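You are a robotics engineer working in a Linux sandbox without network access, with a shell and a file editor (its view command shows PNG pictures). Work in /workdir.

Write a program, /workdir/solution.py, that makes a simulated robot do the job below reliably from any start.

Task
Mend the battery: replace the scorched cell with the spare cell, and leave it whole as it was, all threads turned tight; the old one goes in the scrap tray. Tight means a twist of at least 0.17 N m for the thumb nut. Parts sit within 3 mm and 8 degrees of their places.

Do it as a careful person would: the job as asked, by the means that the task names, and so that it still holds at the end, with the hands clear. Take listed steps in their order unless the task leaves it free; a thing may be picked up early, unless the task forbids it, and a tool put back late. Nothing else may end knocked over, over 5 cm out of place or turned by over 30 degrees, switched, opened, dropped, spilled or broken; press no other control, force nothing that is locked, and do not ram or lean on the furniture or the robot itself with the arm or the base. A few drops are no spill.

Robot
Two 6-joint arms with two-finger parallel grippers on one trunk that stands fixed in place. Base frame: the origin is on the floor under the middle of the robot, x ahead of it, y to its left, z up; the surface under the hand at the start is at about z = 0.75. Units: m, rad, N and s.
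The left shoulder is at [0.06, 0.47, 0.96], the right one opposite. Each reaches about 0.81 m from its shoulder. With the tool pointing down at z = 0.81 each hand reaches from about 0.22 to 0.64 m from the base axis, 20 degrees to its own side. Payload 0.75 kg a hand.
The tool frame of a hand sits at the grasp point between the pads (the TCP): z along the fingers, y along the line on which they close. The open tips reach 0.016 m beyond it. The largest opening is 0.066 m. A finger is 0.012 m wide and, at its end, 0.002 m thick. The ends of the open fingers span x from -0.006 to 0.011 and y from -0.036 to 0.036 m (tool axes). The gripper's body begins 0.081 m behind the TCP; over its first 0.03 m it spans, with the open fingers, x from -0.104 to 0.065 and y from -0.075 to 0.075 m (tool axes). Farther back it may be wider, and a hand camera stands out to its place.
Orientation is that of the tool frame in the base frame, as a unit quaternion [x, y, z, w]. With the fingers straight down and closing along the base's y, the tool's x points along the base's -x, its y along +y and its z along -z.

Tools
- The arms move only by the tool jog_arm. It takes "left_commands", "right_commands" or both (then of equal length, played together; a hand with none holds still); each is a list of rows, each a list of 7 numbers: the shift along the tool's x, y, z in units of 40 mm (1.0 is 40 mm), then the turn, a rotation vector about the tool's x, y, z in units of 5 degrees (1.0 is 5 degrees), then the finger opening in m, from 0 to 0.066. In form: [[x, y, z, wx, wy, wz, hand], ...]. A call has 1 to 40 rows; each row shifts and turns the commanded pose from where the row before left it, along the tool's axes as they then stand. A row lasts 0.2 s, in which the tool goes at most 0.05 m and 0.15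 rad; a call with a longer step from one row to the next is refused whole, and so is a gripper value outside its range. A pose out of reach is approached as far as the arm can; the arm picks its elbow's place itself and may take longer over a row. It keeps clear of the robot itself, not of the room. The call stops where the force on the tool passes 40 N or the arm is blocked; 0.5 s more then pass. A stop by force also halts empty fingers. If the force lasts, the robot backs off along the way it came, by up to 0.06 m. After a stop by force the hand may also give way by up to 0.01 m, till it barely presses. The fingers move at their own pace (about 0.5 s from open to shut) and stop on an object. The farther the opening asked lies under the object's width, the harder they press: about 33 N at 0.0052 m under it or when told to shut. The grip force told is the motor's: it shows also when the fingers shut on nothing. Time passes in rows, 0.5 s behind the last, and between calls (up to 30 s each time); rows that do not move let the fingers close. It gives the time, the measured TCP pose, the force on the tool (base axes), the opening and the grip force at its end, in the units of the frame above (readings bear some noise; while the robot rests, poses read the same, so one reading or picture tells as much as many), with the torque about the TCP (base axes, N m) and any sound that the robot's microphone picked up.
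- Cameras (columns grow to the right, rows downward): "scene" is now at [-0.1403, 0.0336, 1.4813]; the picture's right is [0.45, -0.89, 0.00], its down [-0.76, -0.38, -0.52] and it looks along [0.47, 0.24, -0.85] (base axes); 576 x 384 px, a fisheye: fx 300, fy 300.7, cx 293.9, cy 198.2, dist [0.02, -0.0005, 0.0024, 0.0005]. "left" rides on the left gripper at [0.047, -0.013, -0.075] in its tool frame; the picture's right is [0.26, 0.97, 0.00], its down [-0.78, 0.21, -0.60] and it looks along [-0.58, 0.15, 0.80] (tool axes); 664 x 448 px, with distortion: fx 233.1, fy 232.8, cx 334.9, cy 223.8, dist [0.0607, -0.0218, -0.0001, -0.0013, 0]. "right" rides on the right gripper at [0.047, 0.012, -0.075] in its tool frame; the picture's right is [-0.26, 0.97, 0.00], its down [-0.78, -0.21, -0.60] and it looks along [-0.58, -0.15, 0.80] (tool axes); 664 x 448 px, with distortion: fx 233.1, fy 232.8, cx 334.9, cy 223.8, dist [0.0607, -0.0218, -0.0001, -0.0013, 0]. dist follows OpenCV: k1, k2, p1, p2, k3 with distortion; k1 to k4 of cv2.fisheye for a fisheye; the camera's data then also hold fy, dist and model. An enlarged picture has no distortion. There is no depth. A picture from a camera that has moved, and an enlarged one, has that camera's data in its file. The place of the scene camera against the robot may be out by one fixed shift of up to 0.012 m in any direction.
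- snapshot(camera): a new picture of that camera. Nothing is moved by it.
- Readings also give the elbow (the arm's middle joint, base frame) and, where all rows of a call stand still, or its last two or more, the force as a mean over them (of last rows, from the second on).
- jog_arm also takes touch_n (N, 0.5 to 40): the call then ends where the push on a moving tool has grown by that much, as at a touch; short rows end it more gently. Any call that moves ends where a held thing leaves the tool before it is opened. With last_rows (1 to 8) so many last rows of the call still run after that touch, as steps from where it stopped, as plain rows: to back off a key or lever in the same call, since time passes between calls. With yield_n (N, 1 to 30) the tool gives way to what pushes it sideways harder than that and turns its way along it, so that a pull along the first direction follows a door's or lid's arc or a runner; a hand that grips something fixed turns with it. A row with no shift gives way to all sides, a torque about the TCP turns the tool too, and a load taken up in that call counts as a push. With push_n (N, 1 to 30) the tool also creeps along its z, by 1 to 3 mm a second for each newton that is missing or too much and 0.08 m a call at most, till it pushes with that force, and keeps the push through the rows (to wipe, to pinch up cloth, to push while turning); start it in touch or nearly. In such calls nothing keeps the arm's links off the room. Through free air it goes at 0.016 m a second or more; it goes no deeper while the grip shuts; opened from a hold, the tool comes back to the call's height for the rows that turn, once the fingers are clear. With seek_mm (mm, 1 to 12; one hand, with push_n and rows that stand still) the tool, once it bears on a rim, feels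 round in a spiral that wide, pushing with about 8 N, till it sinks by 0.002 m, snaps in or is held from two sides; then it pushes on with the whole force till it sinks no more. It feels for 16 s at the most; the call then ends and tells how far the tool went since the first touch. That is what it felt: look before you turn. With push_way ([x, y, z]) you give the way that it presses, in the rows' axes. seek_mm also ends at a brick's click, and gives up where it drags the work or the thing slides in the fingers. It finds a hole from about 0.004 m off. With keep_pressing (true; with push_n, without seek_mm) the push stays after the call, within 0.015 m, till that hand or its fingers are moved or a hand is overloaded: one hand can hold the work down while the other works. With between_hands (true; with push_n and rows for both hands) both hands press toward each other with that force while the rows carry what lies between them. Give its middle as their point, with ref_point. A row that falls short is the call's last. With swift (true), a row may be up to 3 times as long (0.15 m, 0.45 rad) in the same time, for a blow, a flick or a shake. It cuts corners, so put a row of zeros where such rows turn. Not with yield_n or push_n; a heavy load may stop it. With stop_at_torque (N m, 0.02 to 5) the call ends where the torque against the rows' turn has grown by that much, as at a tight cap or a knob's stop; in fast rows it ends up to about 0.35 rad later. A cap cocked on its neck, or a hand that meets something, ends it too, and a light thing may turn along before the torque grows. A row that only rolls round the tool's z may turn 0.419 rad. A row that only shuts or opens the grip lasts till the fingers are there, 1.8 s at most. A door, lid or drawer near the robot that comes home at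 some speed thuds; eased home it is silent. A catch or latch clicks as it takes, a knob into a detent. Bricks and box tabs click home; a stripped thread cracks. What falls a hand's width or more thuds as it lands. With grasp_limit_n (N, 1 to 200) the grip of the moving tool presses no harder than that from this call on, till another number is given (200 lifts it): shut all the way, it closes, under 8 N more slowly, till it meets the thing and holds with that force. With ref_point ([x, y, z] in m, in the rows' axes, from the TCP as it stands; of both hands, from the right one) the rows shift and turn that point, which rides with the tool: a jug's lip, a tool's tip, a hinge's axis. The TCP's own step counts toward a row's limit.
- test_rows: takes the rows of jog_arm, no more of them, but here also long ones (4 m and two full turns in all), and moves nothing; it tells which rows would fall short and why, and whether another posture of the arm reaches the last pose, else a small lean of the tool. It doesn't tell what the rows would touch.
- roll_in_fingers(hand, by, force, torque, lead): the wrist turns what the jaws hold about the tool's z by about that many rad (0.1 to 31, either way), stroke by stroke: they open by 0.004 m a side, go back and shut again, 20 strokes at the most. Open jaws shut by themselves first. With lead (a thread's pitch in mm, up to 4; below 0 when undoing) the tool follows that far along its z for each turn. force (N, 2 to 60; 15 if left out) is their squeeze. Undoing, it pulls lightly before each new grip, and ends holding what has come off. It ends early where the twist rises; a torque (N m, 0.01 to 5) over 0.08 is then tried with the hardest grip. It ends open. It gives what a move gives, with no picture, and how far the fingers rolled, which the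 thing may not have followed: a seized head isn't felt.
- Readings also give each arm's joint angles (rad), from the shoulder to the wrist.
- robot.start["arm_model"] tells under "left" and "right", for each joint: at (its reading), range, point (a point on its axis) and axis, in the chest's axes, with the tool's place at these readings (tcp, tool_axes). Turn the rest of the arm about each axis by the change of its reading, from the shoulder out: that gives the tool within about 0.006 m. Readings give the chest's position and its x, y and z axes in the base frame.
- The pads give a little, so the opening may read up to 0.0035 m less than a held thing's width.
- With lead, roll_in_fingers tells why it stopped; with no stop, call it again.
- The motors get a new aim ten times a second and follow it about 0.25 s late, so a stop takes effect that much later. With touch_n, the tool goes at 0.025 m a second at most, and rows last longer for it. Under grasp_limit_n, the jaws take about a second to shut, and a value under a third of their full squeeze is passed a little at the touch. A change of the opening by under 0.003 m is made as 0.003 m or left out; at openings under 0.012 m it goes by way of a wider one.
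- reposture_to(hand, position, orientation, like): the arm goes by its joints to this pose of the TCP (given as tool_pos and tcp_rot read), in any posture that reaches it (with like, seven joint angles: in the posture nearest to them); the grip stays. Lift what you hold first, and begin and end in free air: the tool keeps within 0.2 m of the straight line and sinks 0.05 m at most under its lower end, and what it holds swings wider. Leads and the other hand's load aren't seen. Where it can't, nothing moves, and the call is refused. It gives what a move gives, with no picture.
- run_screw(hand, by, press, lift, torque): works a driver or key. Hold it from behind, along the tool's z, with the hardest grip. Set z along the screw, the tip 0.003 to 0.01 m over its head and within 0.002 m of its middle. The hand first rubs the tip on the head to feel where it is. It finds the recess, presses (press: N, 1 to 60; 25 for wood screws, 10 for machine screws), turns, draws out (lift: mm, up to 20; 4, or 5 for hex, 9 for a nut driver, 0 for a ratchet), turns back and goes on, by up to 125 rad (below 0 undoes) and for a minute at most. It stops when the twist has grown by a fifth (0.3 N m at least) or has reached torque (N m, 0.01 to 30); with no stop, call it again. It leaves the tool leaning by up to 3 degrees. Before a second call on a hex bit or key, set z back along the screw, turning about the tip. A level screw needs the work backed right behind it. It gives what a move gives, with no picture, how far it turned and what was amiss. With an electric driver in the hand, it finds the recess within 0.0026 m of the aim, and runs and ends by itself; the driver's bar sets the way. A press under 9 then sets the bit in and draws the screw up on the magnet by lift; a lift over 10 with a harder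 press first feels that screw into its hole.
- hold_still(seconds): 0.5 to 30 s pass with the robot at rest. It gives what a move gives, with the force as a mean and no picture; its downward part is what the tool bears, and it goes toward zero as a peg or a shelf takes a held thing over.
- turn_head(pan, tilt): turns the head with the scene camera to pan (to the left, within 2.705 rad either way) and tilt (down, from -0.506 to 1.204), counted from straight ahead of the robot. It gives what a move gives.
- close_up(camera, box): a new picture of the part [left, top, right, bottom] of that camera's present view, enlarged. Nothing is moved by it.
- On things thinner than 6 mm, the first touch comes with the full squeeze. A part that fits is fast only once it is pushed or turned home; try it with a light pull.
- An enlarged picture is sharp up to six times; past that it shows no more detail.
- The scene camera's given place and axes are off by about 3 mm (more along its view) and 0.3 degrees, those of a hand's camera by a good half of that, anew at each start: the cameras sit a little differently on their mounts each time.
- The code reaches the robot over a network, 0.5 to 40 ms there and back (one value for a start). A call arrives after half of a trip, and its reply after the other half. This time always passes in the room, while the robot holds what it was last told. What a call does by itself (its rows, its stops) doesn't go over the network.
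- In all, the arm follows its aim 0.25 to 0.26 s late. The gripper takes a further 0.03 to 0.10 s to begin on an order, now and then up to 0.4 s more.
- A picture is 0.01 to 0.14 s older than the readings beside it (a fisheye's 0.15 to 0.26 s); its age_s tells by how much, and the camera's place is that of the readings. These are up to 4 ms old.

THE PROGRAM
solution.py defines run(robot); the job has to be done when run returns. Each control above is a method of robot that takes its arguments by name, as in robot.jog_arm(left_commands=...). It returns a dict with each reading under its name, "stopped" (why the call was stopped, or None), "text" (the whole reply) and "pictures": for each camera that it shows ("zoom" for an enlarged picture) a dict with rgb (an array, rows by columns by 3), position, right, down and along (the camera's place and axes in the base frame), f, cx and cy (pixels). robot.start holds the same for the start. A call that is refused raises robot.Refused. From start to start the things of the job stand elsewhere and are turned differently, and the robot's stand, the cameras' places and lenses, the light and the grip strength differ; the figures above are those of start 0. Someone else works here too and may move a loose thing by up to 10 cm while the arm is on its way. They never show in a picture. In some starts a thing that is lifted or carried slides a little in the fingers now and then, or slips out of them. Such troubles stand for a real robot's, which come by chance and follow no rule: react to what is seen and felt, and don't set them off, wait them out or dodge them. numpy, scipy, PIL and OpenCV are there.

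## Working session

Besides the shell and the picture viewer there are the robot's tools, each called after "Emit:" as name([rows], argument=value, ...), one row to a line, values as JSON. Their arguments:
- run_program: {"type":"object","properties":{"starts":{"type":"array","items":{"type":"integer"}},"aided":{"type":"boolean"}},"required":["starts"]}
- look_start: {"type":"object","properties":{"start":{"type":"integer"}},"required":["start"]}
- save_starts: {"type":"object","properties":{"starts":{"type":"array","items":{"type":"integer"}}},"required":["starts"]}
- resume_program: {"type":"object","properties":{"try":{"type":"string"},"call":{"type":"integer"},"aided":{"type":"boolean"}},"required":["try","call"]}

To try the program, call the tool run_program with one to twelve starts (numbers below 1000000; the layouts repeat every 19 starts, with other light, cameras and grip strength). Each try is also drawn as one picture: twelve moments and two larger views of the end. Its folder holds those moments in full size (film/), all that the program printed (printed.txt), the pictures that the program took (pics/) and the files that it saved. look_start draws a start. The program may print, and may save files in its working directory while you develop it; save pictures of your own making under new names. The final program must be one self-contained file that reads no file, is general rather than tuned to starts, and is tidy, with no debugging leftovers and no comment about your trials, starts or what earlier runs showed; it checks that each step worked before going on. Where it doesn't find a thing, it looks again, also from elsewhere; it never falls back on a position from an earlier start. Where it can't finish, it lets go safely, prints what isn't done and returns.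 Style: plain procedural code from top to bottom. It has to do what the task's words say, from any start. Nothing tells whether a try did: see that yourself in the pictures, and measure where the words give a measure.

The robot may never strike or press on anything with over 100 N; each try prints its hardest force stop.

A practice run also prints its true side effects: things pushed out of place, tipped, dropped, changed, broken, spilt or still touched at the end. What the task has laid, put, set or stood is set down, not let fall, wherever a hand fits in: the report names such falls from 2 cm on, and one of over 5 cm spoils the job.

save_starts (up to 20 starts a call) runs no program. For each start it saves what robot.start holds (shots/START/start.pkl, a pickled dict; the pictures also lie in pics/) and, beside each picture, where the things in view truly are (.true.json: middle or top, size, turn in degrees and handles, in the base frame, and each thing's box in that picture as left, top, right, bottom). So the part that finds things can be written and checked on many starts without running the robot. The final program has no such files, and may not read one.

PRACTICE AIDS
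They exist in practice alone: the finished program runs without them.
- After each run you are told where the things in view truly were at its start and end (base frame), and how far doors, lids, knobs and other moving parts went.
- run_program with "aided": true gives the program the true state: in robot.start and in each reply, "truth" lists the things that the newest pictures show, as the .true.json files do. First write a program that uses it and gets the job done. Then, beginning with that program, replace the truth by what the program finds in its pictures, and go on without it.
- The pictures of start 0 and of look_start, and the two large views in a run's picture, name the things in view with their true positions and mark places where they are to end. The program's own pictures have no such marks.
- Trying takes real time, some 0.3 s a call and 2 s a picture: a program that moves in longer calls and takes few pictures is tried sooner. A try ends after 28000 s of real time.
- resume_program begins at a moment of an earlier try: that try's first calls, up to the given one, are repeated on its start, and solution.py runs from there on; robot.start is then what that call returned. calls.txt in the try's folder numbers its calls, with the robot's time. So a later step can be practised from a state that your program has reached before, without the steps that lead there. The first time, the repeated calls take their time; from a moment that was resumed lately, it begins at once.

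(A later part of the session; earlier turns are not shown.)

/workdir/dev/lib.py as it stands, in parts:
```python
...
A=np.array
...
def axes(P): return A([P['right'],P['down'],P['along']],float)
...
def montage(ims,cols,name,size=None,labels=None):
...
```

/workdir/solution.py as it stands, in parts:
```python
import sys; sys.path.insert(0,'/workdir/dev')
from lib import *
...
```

View /workdir/pics/z.png

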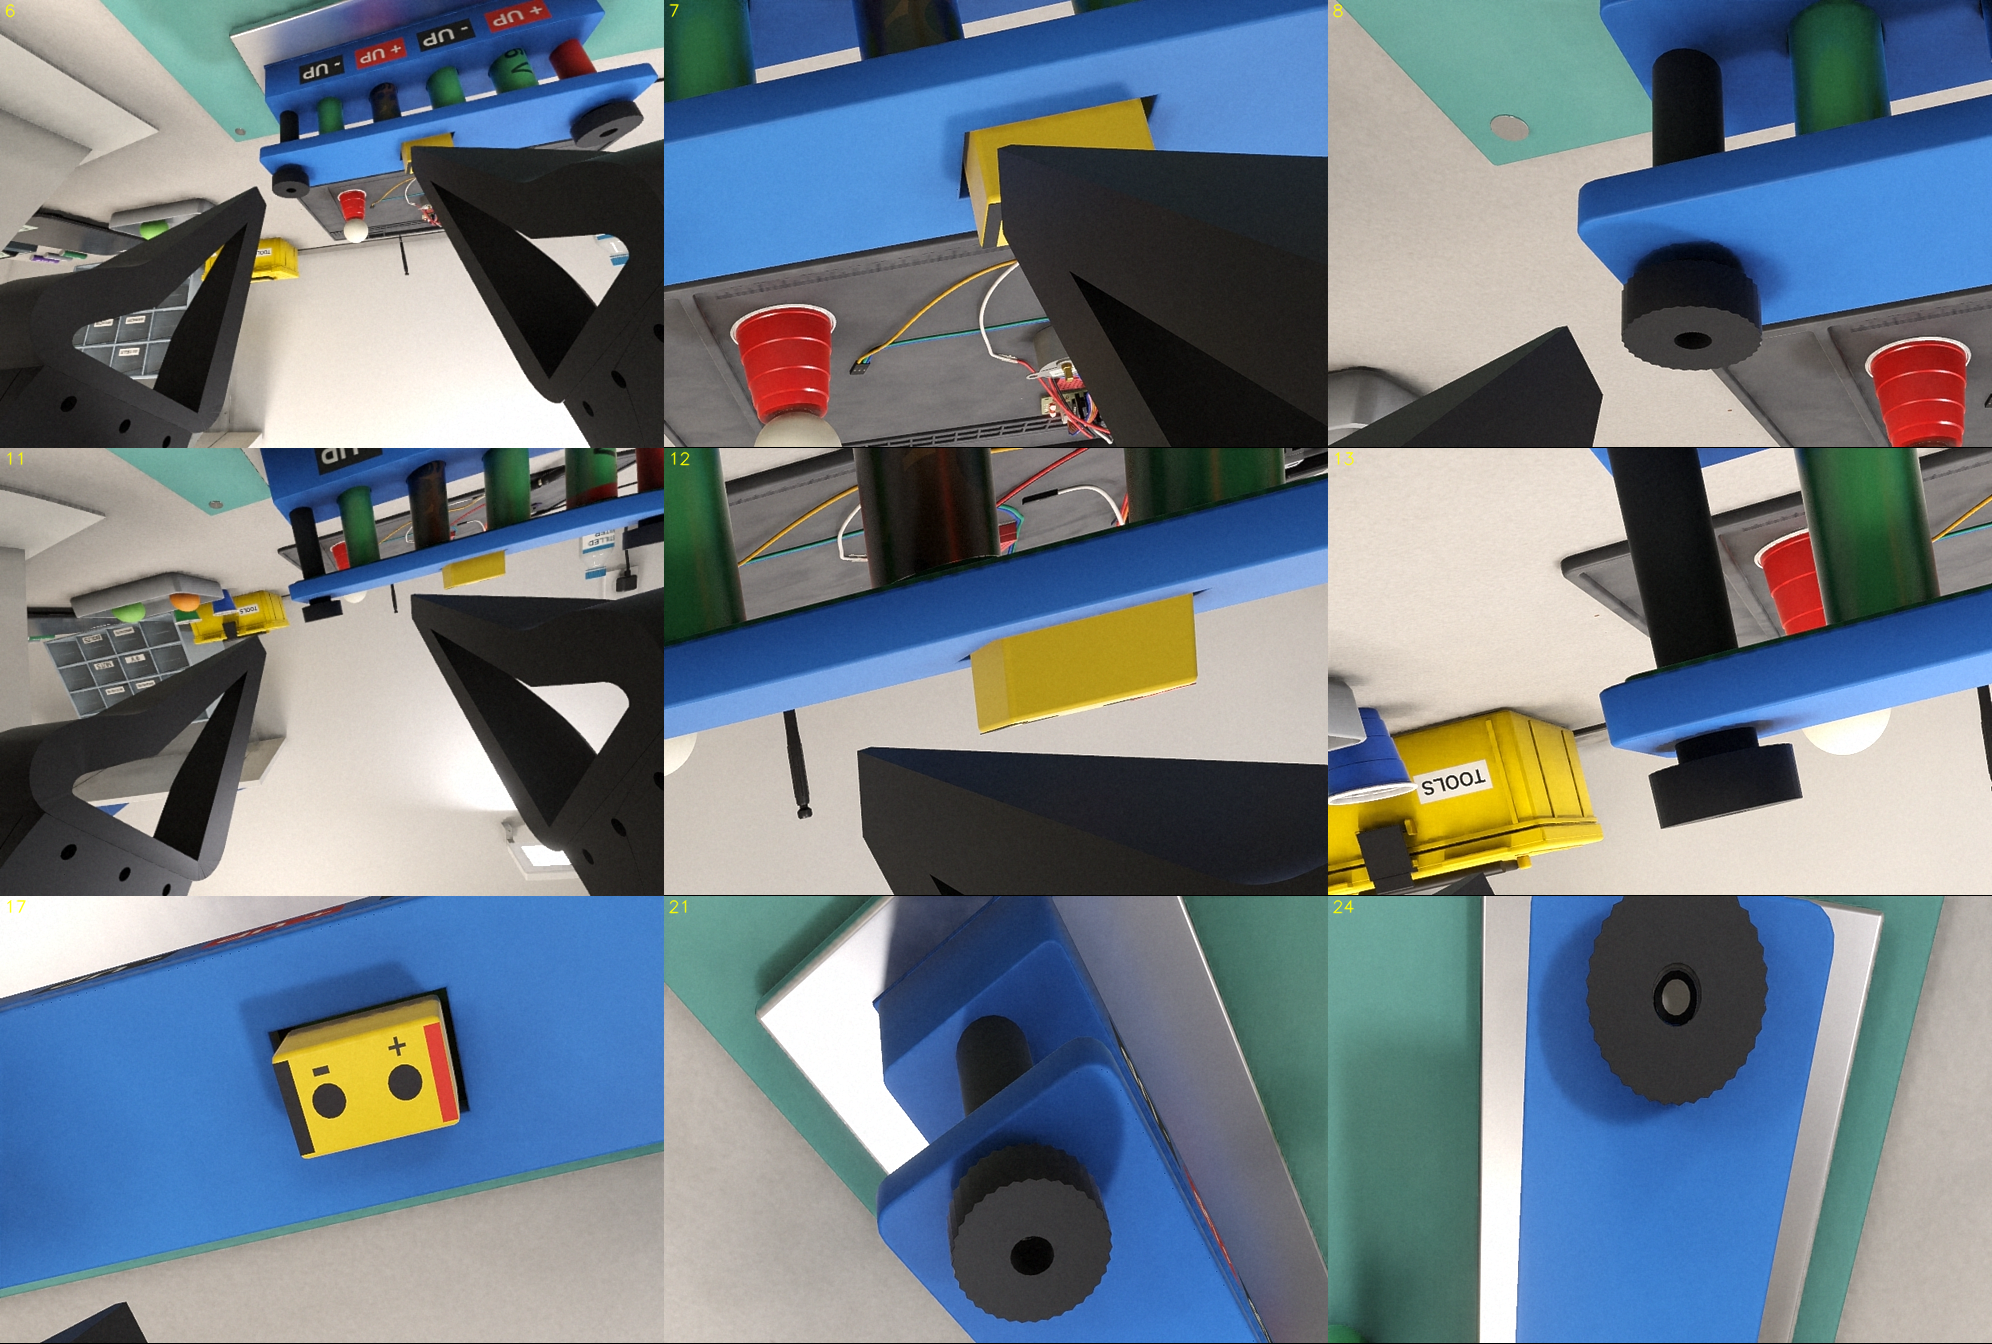

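```bash
cd /workdir; cat >> dev/lib.py <<'EOF'
def ray(P,u):
    u=np.asarray(u,float); K=A([[P['f'],0,P['cx']],[0,P.get('fy',P['f']),P['cy']],[0,0,1]])
    m=P.get('model'); pts=u.reshape(-1,1,2)
    if m=='fisheye': n=cv2.fisheye.undistortPoints(pts,K,A(P['dist'],float))
    else: n=cv2.undistortPoints(pts,K,A(P['dist'],float) if m=='radial' else None)
    n=n.reshape(-1,2); return (np.c_[n,np.ones(len(n))]@axes(P)).reshape(u.shape[:-1]+(3,))
def intool(l,h):
    P=dict(l['pic']); p=A(l['state'][h+'_tool_pos']); R=Rot.from_quat(l['state'][h+'_tcp_rot']).as_matrix()
    P['position']=R.T@(P['position']-p)
    for k in ('right','down','along'): P[k]=R.T@P[k]
    return P
def onplane(P,u,ax,val):
    d=ray(P,u); return P['position']+d*((val-P['position'][ax])/d[...,ax])[...,None]
EOF
python3 -c "
import sys; sys.path.insert(0,'dev')
from lib import *
np.set_printoptions(precision=4,suppress=True)
L=pickle.load(open('runs/006_start1/log.pkl','rb'))
for i in (4,6,11,16,20):
    P=intool(L[i],'right'); print(P['position'],P['right'],P['down'],P['along'])
P=intool(L[12],'right'); print(onplane(P,[[858-664,750-448],[863-664,835-448]],1,0.033))
P=intool(L[8],'right'); print(onplane(P,[[1566-1328,326],[1602-1328,395]],1,-0.033))
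P=intool(L[4],'right'); print(onplane(P,[[412,147],[412,171],[548,400]],1,0.033),onplane(P,[[257,187],[266,203],[222,425]],1,-0.033))
L=pickle.load(open('runs/004_start1/log.pkl','rb'))
ims=[cv2.convertScaleAbs(L[i]['pic']['rgb'],alpha=2.2) for i in (27,30)]
for im in ims:
    for x in range(0,664,50): cv2.line(im,(x,440),(x,448),(255,0,0))
    for y in range(0,448,50): cv2.line(im,(0,y),(8,y),(255,0,0))
montage(ims,2,'pics/z.png')
"
```

```text
[ 0.0474  0.0125 -0.076 ] [-0.2553  0.9668  0.0002] [-0.7777 -0.2053 -0.5942] [-0.5746 -0.1518  0.8042]
[ 0.0469  0.0125 -0.076 ] [-0.2557  0.9668  0.0008] [-0.777  -0.205  -0.5951] [-0.5753 -0.1527  0.8036]
[ 0.0468  0.0126 -0.076 ] [-0.2561  0.9667  0.0018] [-0.7772 -0.2047 -0.5949] [-0.5748 -0.1538  0.8037]
[ 0.0471  0.0123 -0.076 ] [-0.2549  0.9669  0.0001] [-0.7774 -0.2049 -0.5948] [-0.5751 -0.1517  0.8039]
[ 0.0469  0.0124 -0.0761] [-0.2549  0.967  -0.0038] [-0.777  -0.2072 -0.5945] [-0.5757 -0.1486  0.8041]
[[0.0102 0.033  0.0147]
 [0.0002 0.033  0.0153]]
[[ 0.0093 -0.033   0.0163]
 [-0.0007 -0.033   0.0164]]
[[ 0.0117  0.033   0.0122]
 [ 0.0006  0.033   0.0147]
 [-0.0034  0.033  -0.0622]] [[ 0.0093 -0.033   0.0168]
 [ 0.0005 -0.033   0.0174]
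 [-0.0176 -0.033  -0.0578]]
```

View /workdir/pics/z.png

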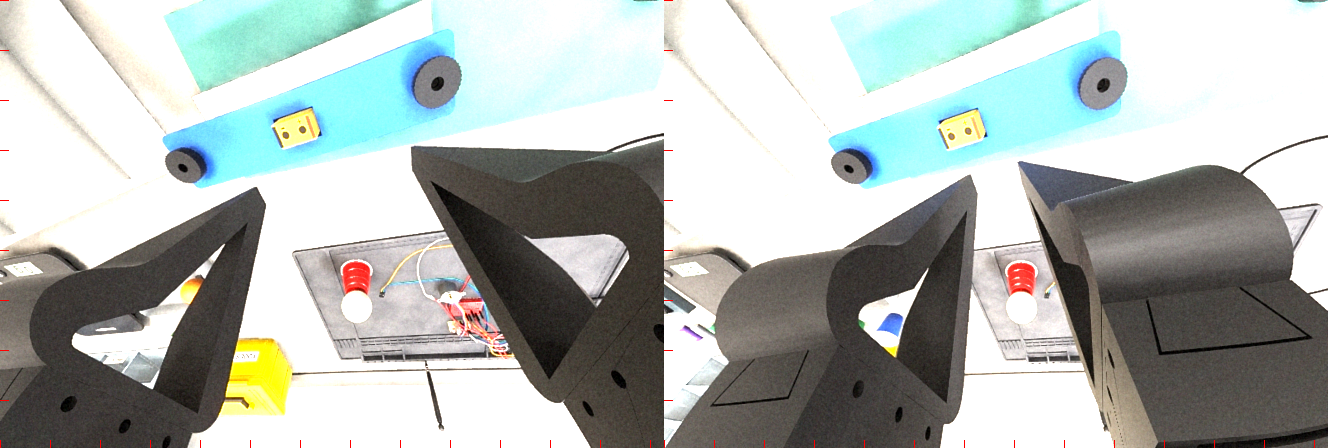

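```bash
cd /workdir; cat > dev/vis.py <<'EOF'
import cv2
import numpy as np
from scipy.spatial.transform import Rotation

A = np.array
MM = 0.001
DEG = np.pi / 180
UP = A([0.0, 0.0, 1.0])


def unit(v):
    return v / np.maximum(np.linalg.norm(v, axis=-1, keepdims=True), 1e-12)


def turn(vector):
    return Rotation.from_rotvec(np.asarray(vector, float)).as_matrix()


def turn_of(R):
    return Rotation.from_matrix(R).as_rotvec()


def pose(p=(0, 0, 0), R=np.eye(3)):
    T = np.eye(4)
    T[:3, :3], T[:3, 3] = R, p
    return T


def inv(T):
    return pose(-T[:3, :3].T @ T[:3, 3], T[:3, :3].T)


def carry(T, X):
    return np.asarray(X, float) @ T[:3, :3].T + T[:3, 3]


def nudge(T, d):
    """T shifted by d[:3] and turned about its own origin by d[3:], both in base axes."""
    return pose(T[:3, 3] + d[:3], turn(d[3:]) @ T[:3, :3])


def between(T0, T1):
    return np.r_[T1[:3, 3] - T0[:3, 3], turn_of(T1[:3, :3] @ T0[:3, :3].T)]


def prism(colour, hx, hy, z0, z1, r=0.0, x=0.0, y=0.0, edges="tbs"):
    """An upright block with rounded corners; sizes in mm. edges: its top, bottom and sides."""
    steps = 8 if r >= 3 else 4 if r else 0
    ring = []
    for k, (sx, sy) in enumerate([(1, 1), (-1, 1), (-1, -1), (1, -1)]):
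        for a in np.linspace(0, np.pi / 2, steps + 1) + k * np.pi / 2:
            ring.append([x + sx * (hx - r) + r * np.cos(a), y + sy * (hy - r) + r * np.sin(a)])
    ring = A(ring) * MM
    ring = ring[np.linalg.norm(np.roll(ring, -1, 0) - ring, axis=1) > 1e-6]
    side = np.roll(ring, -1, 0) - ring
    length = np.linalg.norm(side, axis=1)
    along = np.c_[unit(side), np.zeros(len(ring))]
    normals = np.r_[np.cross(along, UP), [UP, -UP]]
    limits = np.r_[np.sum(normals[:-2, :2] * ring, 1), z1 * MM, -z0 * MM]
    ends = np.cumsum(length)
    count = int(ends[-1] / np.clip(ends[-1] / 48, 1 * MM, 4 * MM))
    at = (np.arange(count) + 0.5) * ends[-1] / count
    k = np.searchsorted(ends, at)
    rim = ring[k] + along[k, :2] * (at - ends[k] + length[k])[:, None]
    levels = [z for z, name in ((z1, "t"), (z0, "b")) if name in edges]
    return dict(colour=colour, ring=ring, normals=normals, limits=limits, z=(z0 * MM, z1 * MM),
                middle=A([x, y, (z0 + z1) / 2]) * MM, radius=np.linalg.norm([hx, hy, (z1 - z0) / 2]) * MM,
                points=np.concatenate([np.zeros((0, 3))] + [np.c_[rim, np.full(count, z * MM)] for z in levels]),
                tangents=np.tile(along[k], (len(levels), 1)), sides="s" in edges, half=(hx, hy))


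def disc(colour, r, z0, z1, x=0.0, y=0.0, edges="tbs"):
    return prism(colour, r, r, z0, z1, r, x, y, edges)


COLOURS = ["any", "blue", "teal", "green", "yellow", "red", "black", "white"]


def ramp(v, low, high):
    return np.clip((v - low) / (high - low), 0, 1)


def colour_maps(rgb):
    """How much each pixel looks like each of COLOURS, from 0 to 1."""
    hue, sat, val = cv2.split(cv2.cvtColor(rgb / np.float32(255), cv2.COLOR_RGB2HSV))
    sat = sat * val / (val + 0.04)

    def near(middle, full, none):
        return ramp(np.abs((hue - middle + 180) % 360 - 180), none, full)

    return np.stack([0 * hue,
                     near(217, 16, 28) * ramp(sat, 0.35, 0.55),
                     near(167, 13, 22) * ramp(sat, 0.17, 0.28),
                     near(126, 22, 34) * ramp(sat, 0.25, 0.4),
                     near(52, 12, 22) * ramp(sat, 0.4, 0.6),
                     near(2, 14, 26) * ramp(sat, 0.3, 0.5) * ramp(val, 0.12, 0.22),
                     ramp(val, 0.42, 0.3) * ramp(sat * val, 0.13, 0.07),
                     ramp(val, 0.35, 0.5) * ramp(sat, 0.3, 0.18)], -1)


def pixels(view, C):
    """Pixels of points given in the camera's frame."""
    depth = np.maximum(C[..., 2], 1e-4)
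    x, y = C[..., 0] / depth, C[..., 1] / depth
    r2 = x * x + y * y
    if view.get("model") == "fisheye":
        r = np.sqrt(r2) + 1e-12
        a = np.arctan(r)
        s = a * (1 + sum(k * a ** (2 * i + 2) for i, k in enumerate(view["dist"]))) / r
        x, y = x * s, y * s
    elif view.get("model") == "radial":
        k1, k2, p1, p2, k3 = view["dist"]
        r2 = np.minimum(r2, 3.3)
        s = 1 + k1 * r2 + k2 * r2 ** 2 + k3 * r2 ** 3
        x, y = x * s + 2 * p1 * x * y + p2 * (r2 + 2 * x * x), y * s + p1 * (r2 + 2 * y * y) + 2 * p2 * x * y
    return np.stack([view["f"] * x + view["cx"], view.get("fy", view["f"]) * y + view["cy"]], -1)


def camera_pose(nodes, view):
    return nodes[view["node"]]["T"] @ view["mount"]


def project(nodes, view, X):
    return pixels(view, carry(inv(camera_pose(nodes, view)), X))


def cast(nodes, names, eye, rays):
    """What the rays meet first: its distance, its colour and its number among all pieces."""
    depth = np.full(len(rays), 9.0)
    colour = np.zeros(len(rays), int)
    which = np.full(len(rays), -1)
    number = -1
    for name in names:
        back = inv(nodes[name]["T"])
        o, d = carry(back, eye), rays @ back[:3, :3].T
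        for piece in nodes[name]["shape"]:
            number += 1
            to = piece["middle"] - o
            near = np.flatnonzero(to @ to - (d @ to) ** 2 < piece["radius"] ** 2)
            slope = d[near] @ piece["normals"].T + 1e-12
            s = (piece["limits"] - piece["normals"] @ o) / slope
            first = np.where(slope < 0, s, -9).max(1)
            hit = (first < np.where(slope > 0, s, 9).min(1)) & (first > 0) & (first < depth[near])
            depth[near[hit]] = first[hit]
            colour[near[hit]] = COLOURS.index(piece["colour"]) if piece["colour"] in COLOURS else -1
            which[near[hit]] = number
    return depth, colour, which


def edge_points(nodes, view, used, margin=2.5):
    """Points on the edges of the used things that this view should show, with the colours beside them."""
    names = [n for n in nodes if nodes[n].get("shape")]
    C = camera_pose(nodes, view)
    eye = C[:3, 3]
    X, along, owner, own = [np.zeros((0, 3))], [np.zeros((0, 3))], [], []
    number = -1
    for name in names:
        T = nodes[name]["T"]
        o = carry(inv(T), eye)
        for piece in nodes[name]["shape"]:
            number += 1
            if name not in used:
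                continue
            points, tangents = piece["points"], piece["tangents"]
            if piece["sides"]:
                facing = piece["normals"][:-2] @ o > piece["limits"][:-2]
                z0, z1 = piece["z"]
                count = max(2, int((z1 - z0) / (2 * MM)))
                heights = z0 + (np.arange(count) + 0.5) * (z1 - z0) / count
                for corner in piece["ring"][facing != np.roll(facing, 1)]:
                    points = np.r_[points, np.c_[np.tile(corner, (count, 1)), heights]]
                    tangents = np.r_[tangents, np.tile(UP, (count, 1))]
            X.append(carry(T, points))
            along.append(tangents @ T[:3, :3].T)
            owner += [name] * len(points)
            own += [number] * len(points)
    X, along, owner, own = np.concatenate(X), np.concatenate(along), A(owner), A(own)
    local = carry(inv(C), X)
    u = pixels(view, local)
    height, width = view["rgb"].shape[:2]
    keep = (local[:, 2] > 0.01) & (u.min(1) > 4) & (u[:, 0] < width - 5) & (u[:, 1] < height - 5)
    keep &= np.linalg.norm(np.cross(unit(X - eye), along), axis=1) > 0.2
    if "free" in view:
        keep[keep] = view["free"][u[keep, 1].astype(int), u[keep, 0].astype(int)] > 0
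    X, along, owner, own, u = X[keep], along[keep], owner[keep], own[keep], u[keep]
    far = np.linalg.norm(X - eye, axis=1)
    across = unit(np.cross(X - eye, along))
    scale = np.linalg.norm(project(nodes, view, X + 1e-4 * across) - u, axis=1) / 1e-4
    rays = np.concatenate([unit(X + across * (k / scale)[:, None] - eye) for k in (-margin, -0.4, 0.4, margin)])
    depth, colour, which = (v.reshape(4, -1) for v in cast(nodes, names, eye, rays))
    keep = (colour[0] == colour[1]) & (colour[2] == colour[3]) & (colour[1] != colour[2]) & (colour.min(0) >= 0)
    keep &= ((which[1] == own) | (which[2] == own)) & (np.maximum(depth[1], depth[2]) > far - 2 * MM)
    keep &= (which[1] == own) | (depth[1] > far - 2 * MM)
    keep &= (which[2] == own) | (depth[2] > far - 2 * MM)
    return dict(X=X[keep], along=along[keep], across=across[keep], owner=owner[keep], own=own[keep],
                before=colour[1, keep], after=colour[2, keep])


def find_edges(nodes, view, marks, reach):
    """Looks for each edge point within reach pixels across its edge; gives the lines found."""
    X = marks["X"]
    u = project(nodes, view, X)
    t = unit(project(nodes, view, X + 1e-4 * marks["along"]) - u)
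    n = np.c_[-t[:, 1], t[:, 0]]
    n *= np.sign(np.sum(n * (project(nodes, view, X + 1e-4 * marks["across"]) - u), 1))[:, None]
    steps = np.arange(-reach - 4, reach + 5)
    grid = (u[:, None] + steps[None, :, None] * n[:, None]).astype(np.float32)
    if not len(X):
        return dict(marks, u=u, n=n, found=np.zeros(0, bool))
    strip = sum(cv2.remap(view["rgb"], grid + np.float32(k * t[:, None]), None, cv2.INTER_LINEAR,
                          borderMode=cv2.BORDER_REPLICATE) for k in (-1, 0, 1)) / 3
    maps = colour_maps(strip)
    rows = np.arange(len(X))
    lead = maps[rows, :, marks["before"]] - maps[rows, :, marks["after"]]
    lead /= ((marks["before"] > 0).astype(float) + (marks["after"] > 0))[:, None]
    size = 2 * reach + 1
    score = (sum(lead[:, k:k + size] for k in (1, 2, 3)) - sum(lead[:, k:k + size] for k in (5, 6, 7))) / 3
    best = np.argmax(score - 0.25 * np.abs(steps[4:-4]) / max(reach, 4), 1)
    found = score[rows, best] > 0.5
    for _ in range(2):
        part = strip[rows[:, None], best[:, None] + np.arange(1, 8)]
        first, last = part[:, :2].mean(1), part[:, -2:].mean(1)
        contrast = np.sum((last - first) ** 2, 1) + 1e-6
        share = np.sum((part[:, 1:-1] - first[:, None]) * (last - first)[:, None], 2) / contrast[:, None]
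        fine = np.clip(2.5 - share.sum(1), -2, 2)
        shift = best - reach + fine
        best = np.clip(np.round(best + fine).astype(int), 0, size - 1)
    return dict(marks, u=u + shift[:, None] * n, n=n, found=found & (contrast > 15 ** 2))


def family(nodes, name):
    return [name] + (family(nodes, nodes[name]["on"]) if nodes[name].get("on") else [])


def place(nodes, name, T):
    """Gives a thing a new pose, and takes along what rides on it."""
    shift = T @ inv(nodes[name]["T"])
    for other in nodes:
        if name in family(nodes, other):
            nodes[other]["T"] = shift @ nodes[other]["T"]


def slopes(nodes, view, lines, free):
    X = np.zeros((len(lines["owner"]), 3))
    for name in set(lines["owner"]):
        mine = lines["owner"] == name
        X[mine] = carry(nodes[name]["T"], lines["local"][mine])
    u = project(nodes, view, X)
    miss = np.sum((u - lines["u"]) * lines["n"], 1)
    g = np.stack([np.sum((project(nodes, view, X + 1e-5 * e) - u) * lines["n"], 1) / 1e-5 for e in np.eye(3)], 1)
    J = np.zeros((len(X), 6 * len(free)))
    for k, name in enumerate(free):
        riders = [n for n in nodes if name in family(nodes, n)]
        sign = np.isin(lines["owner"], riders) - float(view["node"] in riders)
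        J[:, 6 * k:6 * k + 6] = sign[:, None] * np.c_[g, np.cross(X - nodes[name]["T"][:3, 3], g)]
    return miss, J, g


def fit(nodes, views, used, free, reaches=(12, 6, 3, 3)):
    """Moves the free things till the edges of the used ones lie where the views show them.

    free gives each one's spread: three in mm and three in degrees, in its own axes.
    Gives, for each used thing, how many of its edge points were found in place and how many were sought."""
    def above(name):
        return nodes[nodes[name]["on"]]["T"] if nodes[name].get("on") else np.eye(4)

    first = {name: inv(above(name)) @ nodes[name]["T"] for name in free}
    for reach in reaches:
        every = []
        for view in views:
            lines = find_edges(nodes, view, edge_points(nodes, view, used), reach)
            lines["local"] = np.zeros_like(lines["X"])
            for name in set(lines["owner"]):
                mine = lines["owner"] == name
                lines["local"][mine] = carry(inv(nodes[name]["T"]), lines["X"][mine])
            every.append(lines)
        for width in np.geomspace(reach, max(reach / 5, 0.7), 5):
            H, b = np.zeros((6 * len(free),) * 2), np.zeros(6 * len(free))
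            for view, lines in zip(views, every):
                lines["miss"], J, _ = slopes(nodes, view, lines, free)
                w = lines["found"] / (1 + (lines["miss"] / width) ** 2) ** 2 / max(1, width) ** 2
                H += J.T @ (J * w[:, None])
                b -= J.T @ (w * lines["miss"])
            for k, (name, spread) in enumerate(free.items()):
                T0 = above(name) @ first[name]
                axes = np.kron(np.eye(2), T0[:3, :3])
                W = axes @ np.diag((A(spread) * np.repeat([MM, DEG], 3)) ** -2.0) @ axes.T
                H[6 * k:6 * k + 6, 6 * k:6 * k + 6] += W
                b[6 * k:6 * k + 6] -= W @ between(T0, nodes[name]["T"])
            step = np.linalg.solve(H, b).reshape(-1, 6)
            for name, d in sorted(zip(free, step), key=lambda item: -len(family(nodes, item[0]))):
                place(nodes, name, nudge(nodes[name]["T"], d))
    tally = {}
    for name in used:
        good = sum(np.sum((l["owner"] == name) & l["found"] & (np.abs(l["miss"]) < 1.2)) for l in every)
        tally[name] = (int(good), int(sum(np.sum(l["owner"] == name) for l in every)))
    for view, lines in zip(views, every):
        view["lines"] = lines
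    return tally
EOF
cat > dev/t1.py <<'EOF'
import sys; sys.path.insert(0,'/workdir/dev')
import lib, pickle
from vis import *
np.set_printoptions(precision=2,suppress=True,linewidth=200)
def mkview(P,node,Tnode,gain=1):
    v=dict(P); C=pose(P['position'],Rotation.from_matrix(lib.axes(P).T).as_matrix())
    v.update(node=node,mount=inv(Tnode)@C,rgb=P['rgb'].astype(np.float32)*np.float32(gain))
    return v
def balance(rgb):
    f=rgb.reshape(-1,3)[::7].astype(float)+1; mx=f.max(1); mn=f.min(1)
    m=(mn>0.72*mx)&(mx>110)&(mx<245)
    w=np.median(f[m]/f[m].mean(1,keepdims=True),0)
    return A([1.03,1,0.97])/w
def overlay(nodes,view,scale=1):
    im=cv2.resize(np.clip(view['rgb'],0,255).astype(np.uint8),None,fx=scale,fy=scale,interpolation=cv2.INTER_CUBIC)
    l=view['lines']; u=l['u']+l['miss'][:,None]*l['n']
    for p,f,m in zip(u,l['found'],l['miss']):
        c=(0,255,0) if f and abs(m)<1.2 else (255,160,0) if f else (255,0,255)
        cv2.circle(im,tuple(np.round(((p+0.5)*scale-0.5)*16).astype(int).tolist()),12,c,-1,cv2.LINE_AA,4)
    return im
def finger_mask(view,gap):
    m=np.ones(view['rgb'].shape[:2],np.uint8)
    parts=[[(-4,0,18),(12,0,18),(-4,3,18),(12,3,18),(-14,0,-35),(-14,26,-25),(24,0,-25),(24,26,-22),(-20,0,-62),(-20,26,-62)],
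           [(x,y,z) for y in (0,27) for x,z in ((20,-22),(27,-31),(31,-42),(29,-52),(22,-62),(-20,-62))]]
    for s in (-1,1):
        for p in parts:
            X=A(p)*MM; X[:,1]=s*(X[:,1]+gap/2-0.001)
            X=np.concatenate([X*(1-w)+X[j]*w for j in range(len(X)) for w in (0,0.5)])
            C=carry(inv(view['mount']),X); C=C[C[:,2]>0.005]
            u=np.clip(pixels(view,C),-20000,20000)
            cv2.fillConvexPoly(m,cv2.convexHull(u.astype(np.int32)),0)
    return m
SL=[57,19,-19,-57]
def shapes(plate=5,bx=18,by=100,bz=36,br=3,post=6,ring=(-10,165),cr=4):
    mat=[prism('teal',75,200,-6,0,2,edges='tbs'),disc('black',14,0,14,*ring,edges='ts'),disc('hole',10,14,14.05,*ring,edges='')]
    holder=[prism('any',42,110,0,plate,edges='tbs'),prism('blue',bx,by,plate,bz,br,edges='ts'),disc('red',post,bz,75,y=88,edges='bs'),disc('black',post,bz,75,y=-88,edges='bs')]
    holder+=[prism('red' if i%2==0 else 'black',0.05,15,14,28,x=-bx-0.05,y=y) for i,y in enumerate(SL)]
    holder+=[disc('green' if i!=2 else 'hole',9,bz,75,y=y,edges='s') for i,y in enumerate(SL)]
    cover=[prism('blue',22,101,77,85,cr),prism('hole',10,14,85,85.05,edges='')]
    board=[prism('hole',15,98,75,77,edges=''),prism('yellow',8,12,77,97),disc('black',2.6,97,97.05,y=5.5,edges='t'),disc('black',2.6,97,97.05,y=-5.5,edges='t'),prism('red',7.5,1,97,97.05,y=10.5,edges='t'),prism('black',7.5,1,97,97.05,y=-10.5,edges='t')]
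    nut=[disc('black',6.5,0,5),disc('black',12.3,5,13)]
    return mat,holder,cover,board,nut
def world(x,y,**kw):
    mat,holder,cover,board,nut=shapes(**kw)
    T=pose([x,y,0.756])
    return dict(mat=dict(T=pose([x-0.02,y+0.03,0.756]),shape=mat),holder=dict(T=T,shape=holder),cover=dict(T=T,shape=cover,on='holder'),board=dict(T=T,shape=board,on='holder'),
        nut0=dict(T=T@pose([0,0.088,0.085]),shape=nut,on='holder'),nut1=dict(T=T@pose([0,-0.088,0.085]),shape=nut,on='holder'))
def toolpose(st,h): return pose(st[h+'_tool_pos'],Rotation.from_quat(st[h+'_tcp_rot']).as_matrix())
if __name__=='__main__':
    import time
    L=pickle.load(open('/workdir/runs/006_start1/log.pkl','rb'))
    ims=[]
    for l in L:
        if l['tag']!='wide': continue
        nodes=world(0.35,-0.06); T=toolpose(l['state'],'right'); nodes['right']=dict(T=T)
        v=mkview(l['pic'],'right',T,balance(l['pic']['rgb'])); v['free']=finger_mask(v,0.066)
        t0=time.time()
        t=fit(nodes,[v],['mat','holder','cover','board','nut0','nut1'],{'right':[10,10,10,5,5,5]},(32,24,12,6,3,3))
        print(T[:3,3],between(T,nodes['right']['T'])/np.repeat([MM,DEG],3),t,round(time.time()-t0,2))
        im=overlay(nodes,v); im[v['free']==0]//=2; im[v['free']==0]+=60
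        ims.append(im)
    lib.montage(ims[:6],3,'/workdir/pics/z.png')
EOF
python3 dev/t1.py
```

```text
[ 0.37 -0.06  0.98] [ 4.37 -5.28  0.59 -0.94  1.31  1.74] {'mat': (147, 154), 'holder': (107, 109), 'cover': (154, 158), 'board': (28, 52), 'nut0': (49, 60), 'nut1': (60, 62)} 0.15
[ 0.29 -0.1   0.89] [ 5.61 -6.08  2.1  -2.85  0.58 -0.34] {'mat': (30, 57), 'holder': (263, 637), 'cover': (44, 81), 'board': (0, 3), 'nut0': (0, 6), 'nut1': (42, 69)} 0.14
[ 0.28 -0.13  0.86] [-3.57 -0.49  1.05 -3.56 -3.95 -3.7 ] {'mat': (0, 34), 'holder': (59, 264), 'cover': (4, 52), 'board': (0, 6), 'nut0': (2, 17), 'nut1': (26, 58)} 0.09
[ 0.3  -0.13  0.94] [ 5.45 -6.14  2.59 -2.52  0.95  0.3 ] {'mat': (24, 38), 'holder': (191, 307), 'cover': (32, 78), 'board': (8, 79), 'nut0': (12, 63), 'nut1': (44, 59)} 0.13
[ 0.36 -0.05  0.91] [ 4.37 -5.56  0.75 -0.86  1.48  1.59] {'mat': (53, 135), 'holder': (66, 77), 'cover': (73, 112), 'board': (48, 78), 'nut0': (45, 58), 'nut1': (39, 58)} 0.13
[ 0.35 -0.16  0.92] [ 1.18 -2.23  0.82 -0.31  0.46  1.9 ] {'mat': (31, 55), 'holder': (102, 147), 'cover': (59, 61), 'board': (18, 43), 'nut0': (49, 71), 'nut1': (34, 60)} 0.12
[ 0.35 -0.02  0.93] [ 3.32 -6.69  0.99 -1.34  1.36  1.7 ] {'mat': (117, 125), 'holder': (111, 111), 'cover': (98, 101), 'board': (29, 58), 'nut0': (34, 34), 'nut1': (61, 61)} 0.15
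```

View /workdir/pics/z.png

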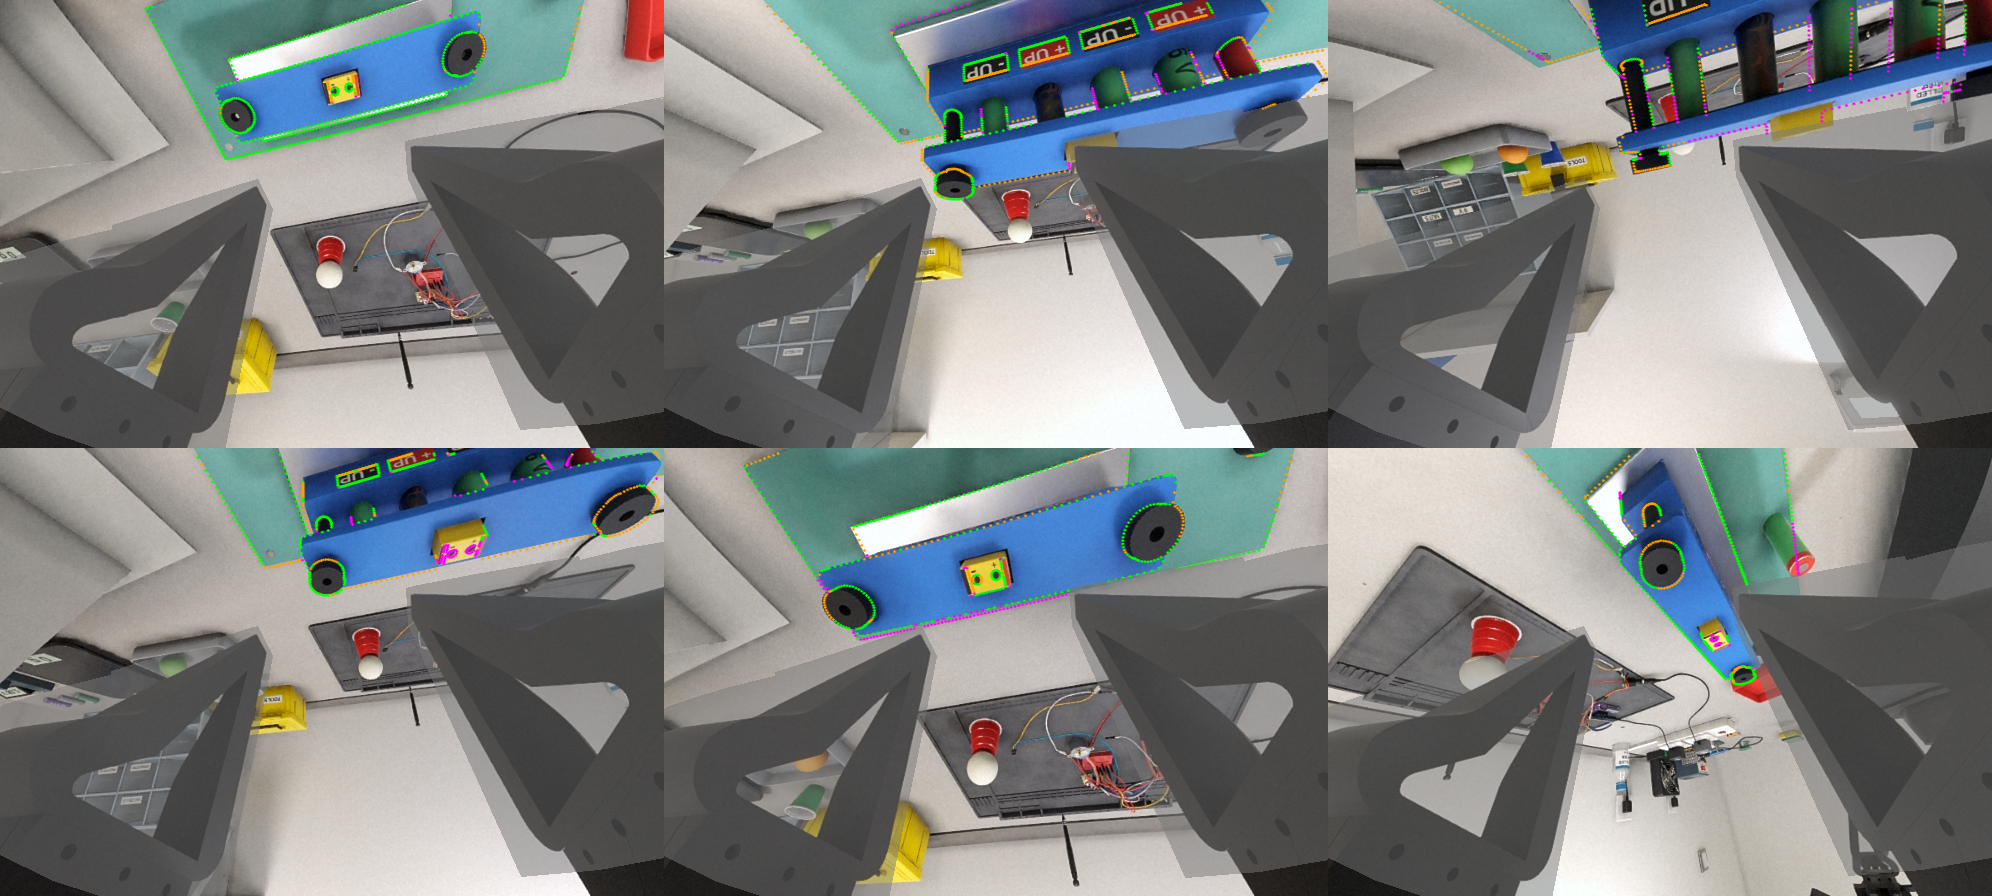

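```bash
cd /workdir; cat > dev/dims.py <<'EOF'
import sys; sys.path.insert(0,'/workdir/dev')
from t1 import *
def pieces(nodes): return [p for n in nodes if nodes[n].get('shape') for p in nodes[n]['shape']]
def half(p): return A([p['half'][0]*MM,p['half'][1]*MM,(p['z'][1]-p['z'][0])/2])
def refine(par,shapefn,sets,rounds=(10,6,4,3,3,3),sig=2.0):
    # sets: list of (nodes, views, used, free); shapefn(par)-> dict name->shape
    keys=list(par); par0=dict(par)
    for reach in rounds:
        sh=shapefn(par); Hs=np.zeros((len(keys),)*2); bs=np.zeros(len(keys)); tot=[0,0]
        alt=[shapefn({**par,k:par[k]+0.01}) for k in keys]
        for nodes,views,used,free in sets:
            for n in nodes:
                if n in sh: nodes[n]['shape']=sh[n]
            fit(nodes,views,used,free,(reach,))
            P=pieces(nodes); mid=A([p['middle'] for p in P]); hf=A([half(p) for p in P])
            dm=[];dh=[]
            for a in alt:
                Q=[p for n in nodes if nodes[n].get('shape') for p in a.get(n,nodes[n]['shape'])]
                dm.append((A([p['middle'] for p in Q])-mid)/0.01); dh.append((A([half(p) for p in Q])-hf)/0.01)
            nf=6*len(free); H=np.eye(nf+len(keys))*1e-9; b=np.zeros(nf+len(keys))
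            for k,(name,s) in enumerate(free.items()): H[6*k:6*k+6,6*k:6*k+6]+=np.diag((A(s)*np.repeat([MM,DEG],3))**-2.0)
            for v in views:
                l=v['lines']
                if not len(l['own']): continue
                miss,J,g=slopes(nodes,v,l,free)
                gl=np.stack([nodes[o]['T'][:3,:3].T@gg for o,gg in zip(l['owner'],g)])
                nrm=(l['local']-mid[l['own']])/hf[l['own']]
                Jp=np.stack([np.sum(gl*(m[l['own']]+nrm*h[l['own']]),1) for m,h in zip(dm,dh)],1)
                J=np.c_[J,Jp]; w=l['found']/(1+(miss/max(1.0,reach/3))**2)**2
                H+=J.T@(J*w[:,None]); b-=J.T@(w*miss); tot[0]+=np.sum(l['found']&(abs(miss)<1.2)); tot[1]+=len(miss)
            Hi=np.linalg.inv(H[:nf,:nf])
            Hs+=H[nf:,nf:]-H[nf:,:nf]@Hi@H[:nf,nf:]; bs+=b[nf:]-H[nf:,:nf]@Hi@b[:nf]
        Hs+=np.eye(len(keys))/sig**2
        d=np.linalg.solve(Hs,bs); sd=np.sqrt(np.diag(np.linalg.inv(Hs)))
        for k,x in zip(keys,d): par[k]+=x
        print(reach,tot)
    print(', '.join(f'{k}={par[k]:.2f}({s:.2f})' for k,s in zip(keys,sd)))
    return par
def shapefn(p):
    mat=[prism('teal',p['mx'],p['my'],-6,0,2,p['mox'],p['moy']),disc('black',p['rr'],0,p['rz'],p['rx'],p['ry'],edges='tbs'),disc('hole',10,p['rz'],p['rz']+.05,p['rx'],p['ry'],edges='')]
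    holder=[prism('any',p['px'],p['py'],0,p['pz']),prism('blue',p['bx'],p['by'],p['pz'],p['bz'],3,edges='ts'),disc('red',p['post'],p['bz'],75,y=88,edges='bs'),disc('black',p['post'],p['bz'],75,y=-88,edges='bs')]
    holder+=[prism('red' if i%2==0 else 'black',0.05,p['ly'],p['l0'],p['l1'],x=-p['bx']-0.05,y=y) for i,y in enumerate(SL)]
    holder+=[disc('green' if i!=2 else 'hole',p['cell'],p['bz'],75,y=y,edges='s') for i,y in enumerate(SL)]
    cover=[prism('blue',p['cx'],p['cy'],p['c0'],p['c1'],4),prism('black',p['wx'],p['wy'],p['c1'],p['c1']+.05,edges='t')]
    z=p['kz']
    board=[prism('hole',15,98,75,77,edges=''),prism('yellow',p['kx'],p['ky'],77,z),disc('black',p['dr'],z,z+.05,y=p['dy'],edges='t'),disc('black',p['dr'],z,z+.05,y=-p['dy'],edges='t'),prism('red',p['sx'],p['sw'],z,z+.05,y=p['sy'],edges='t'),prism('black',p['sx'],p['sw'],z,z+.05,y=-p['sy'],edges='t')]
    nut=[disc('black',p['hub'],0,p['n0']),disc('black',p['nr'],p['n0'],p['n1'])]
    return dict(mat=mat,holder=holder,cover=cover,board=board,nut0=nut,nut1=nut)
if __name__=='__main__':
    par=dict(mx=75,my=200,mox=0,moy=0,rr=14,rz=14,rx=-10,ry=165,px=42,py=110,pz=5,bx=18,by=100,bz=36,post=6,ly=15,l0=14,l1=28,cell=9,cx=22,cy=101,c0=77,c1=85,wx=10,wy=14,kx=8,ky=12,kz=97,dr=2.6,dy=5.5,sx=7.5,sw=1,sy=10.5,hub=6.5,n0=5,nr=12.3,n1=13)
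    L=pickle.load(open('/workdir/runs/006_start1/log.pkl','rb'))
    sets=[]; used=['mat','holder','cover','board','nut0','nut1']
    for l in L:
        if l['tag'] in('wide','scene'):
            nodes=world(0.35,-0.06); h=l['cam']
            T=toolpose(l['state'],h) if h!='scene' else pose(l['pic']['position']); 
            nodes[h]=dict(T=T if h=='scene' else nudge(T,A([4.5,-5.5,1,-2,1.2,0.8])*np.repeat([MM,DEG],3))); g=balance(l['pic']['rgb'])
            sets.append((nodes,[],used,{h:[10,10,10,5,5,5]}))
        v=mkview(l['pic'],h,T,g)
        if h!='scene': v['free']=finger_mask(v,0.066)
        sets[-1][1].append(v)
    for nodes,views,used,free in sets:
        fit(nodes,views[:1],used,free,(16,12,6,3)); fit(nodes,views,used,free,(16,12,6,3))
    par=refine(par,shapefn,sets,(16,12,12,10,8,6,4,3,3))
    for nodes,views,used,free in sets:
        h=list(free)[0]; print(h,between(pose(views[0]['position'],Rotation.from_matrix(lib.axes(views[0]).T).as_matrix())@inv(views[0]['mount']),nodes[h]['T'])/np.repeat([MM,DEG],3))
    V=[(s[0],v) for s in sets for v in s[1]]
    lib.montage([overlay(*V[i]) for i in (1,2,6,8,17,21)],3,'/workdir/pics/z.png',size=(600,450))
EOF
python3 dev/dims.py
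```

```text
Traceback (most recent call last):
  File "/workdir/dev/dims.py", line 63, in <module>
    fit(nodes,views[:1],used,free,(16,12,6,3)); fit(nodes,views,used,free,(16,12,6,3))
                                                ~~~^^^^^^^^^^^^^^^^^^^^^^^^^^^^^^^^^^^
  File "/workdir/dev/vis.py", line 289, in fit
    b[6 * k:6 * k + 6] -= W @ between(T0, nodes[name]["T"])
                              ~~~~~~~^^^^^^^^^^^^^^^^^^^^^^
  File "/workdir/dev/vis.py", line 43, in between
    return np.r_[T1[:3, 3] - T0[:3, 3], turn_of(T1[:3, :3] @ T0[:3, :3].T)]
                                        ~~~~~~~^^^^^^^^^^^^^^^^^^^^^^^^^^^
  File "/workdir/dev/vis.py", line 20, in turn_of
    return Rotation.from_matrix(R).as_rotvec()
           ~~~~~~~~~~~~~~~~~~~~^^^
  File "scipy/spatial/transform/_rotation.pyx", line 1143, in scipy.spatial.transform._rotation.Rotation.from_matrix
ValueError: Non-positive determinant (left-handed or null coordinate frame) in rotation matrix 0: [[0.  0.  0. ]
 [0.  0.  0. ]
 [0.  0.  0.1]].
```

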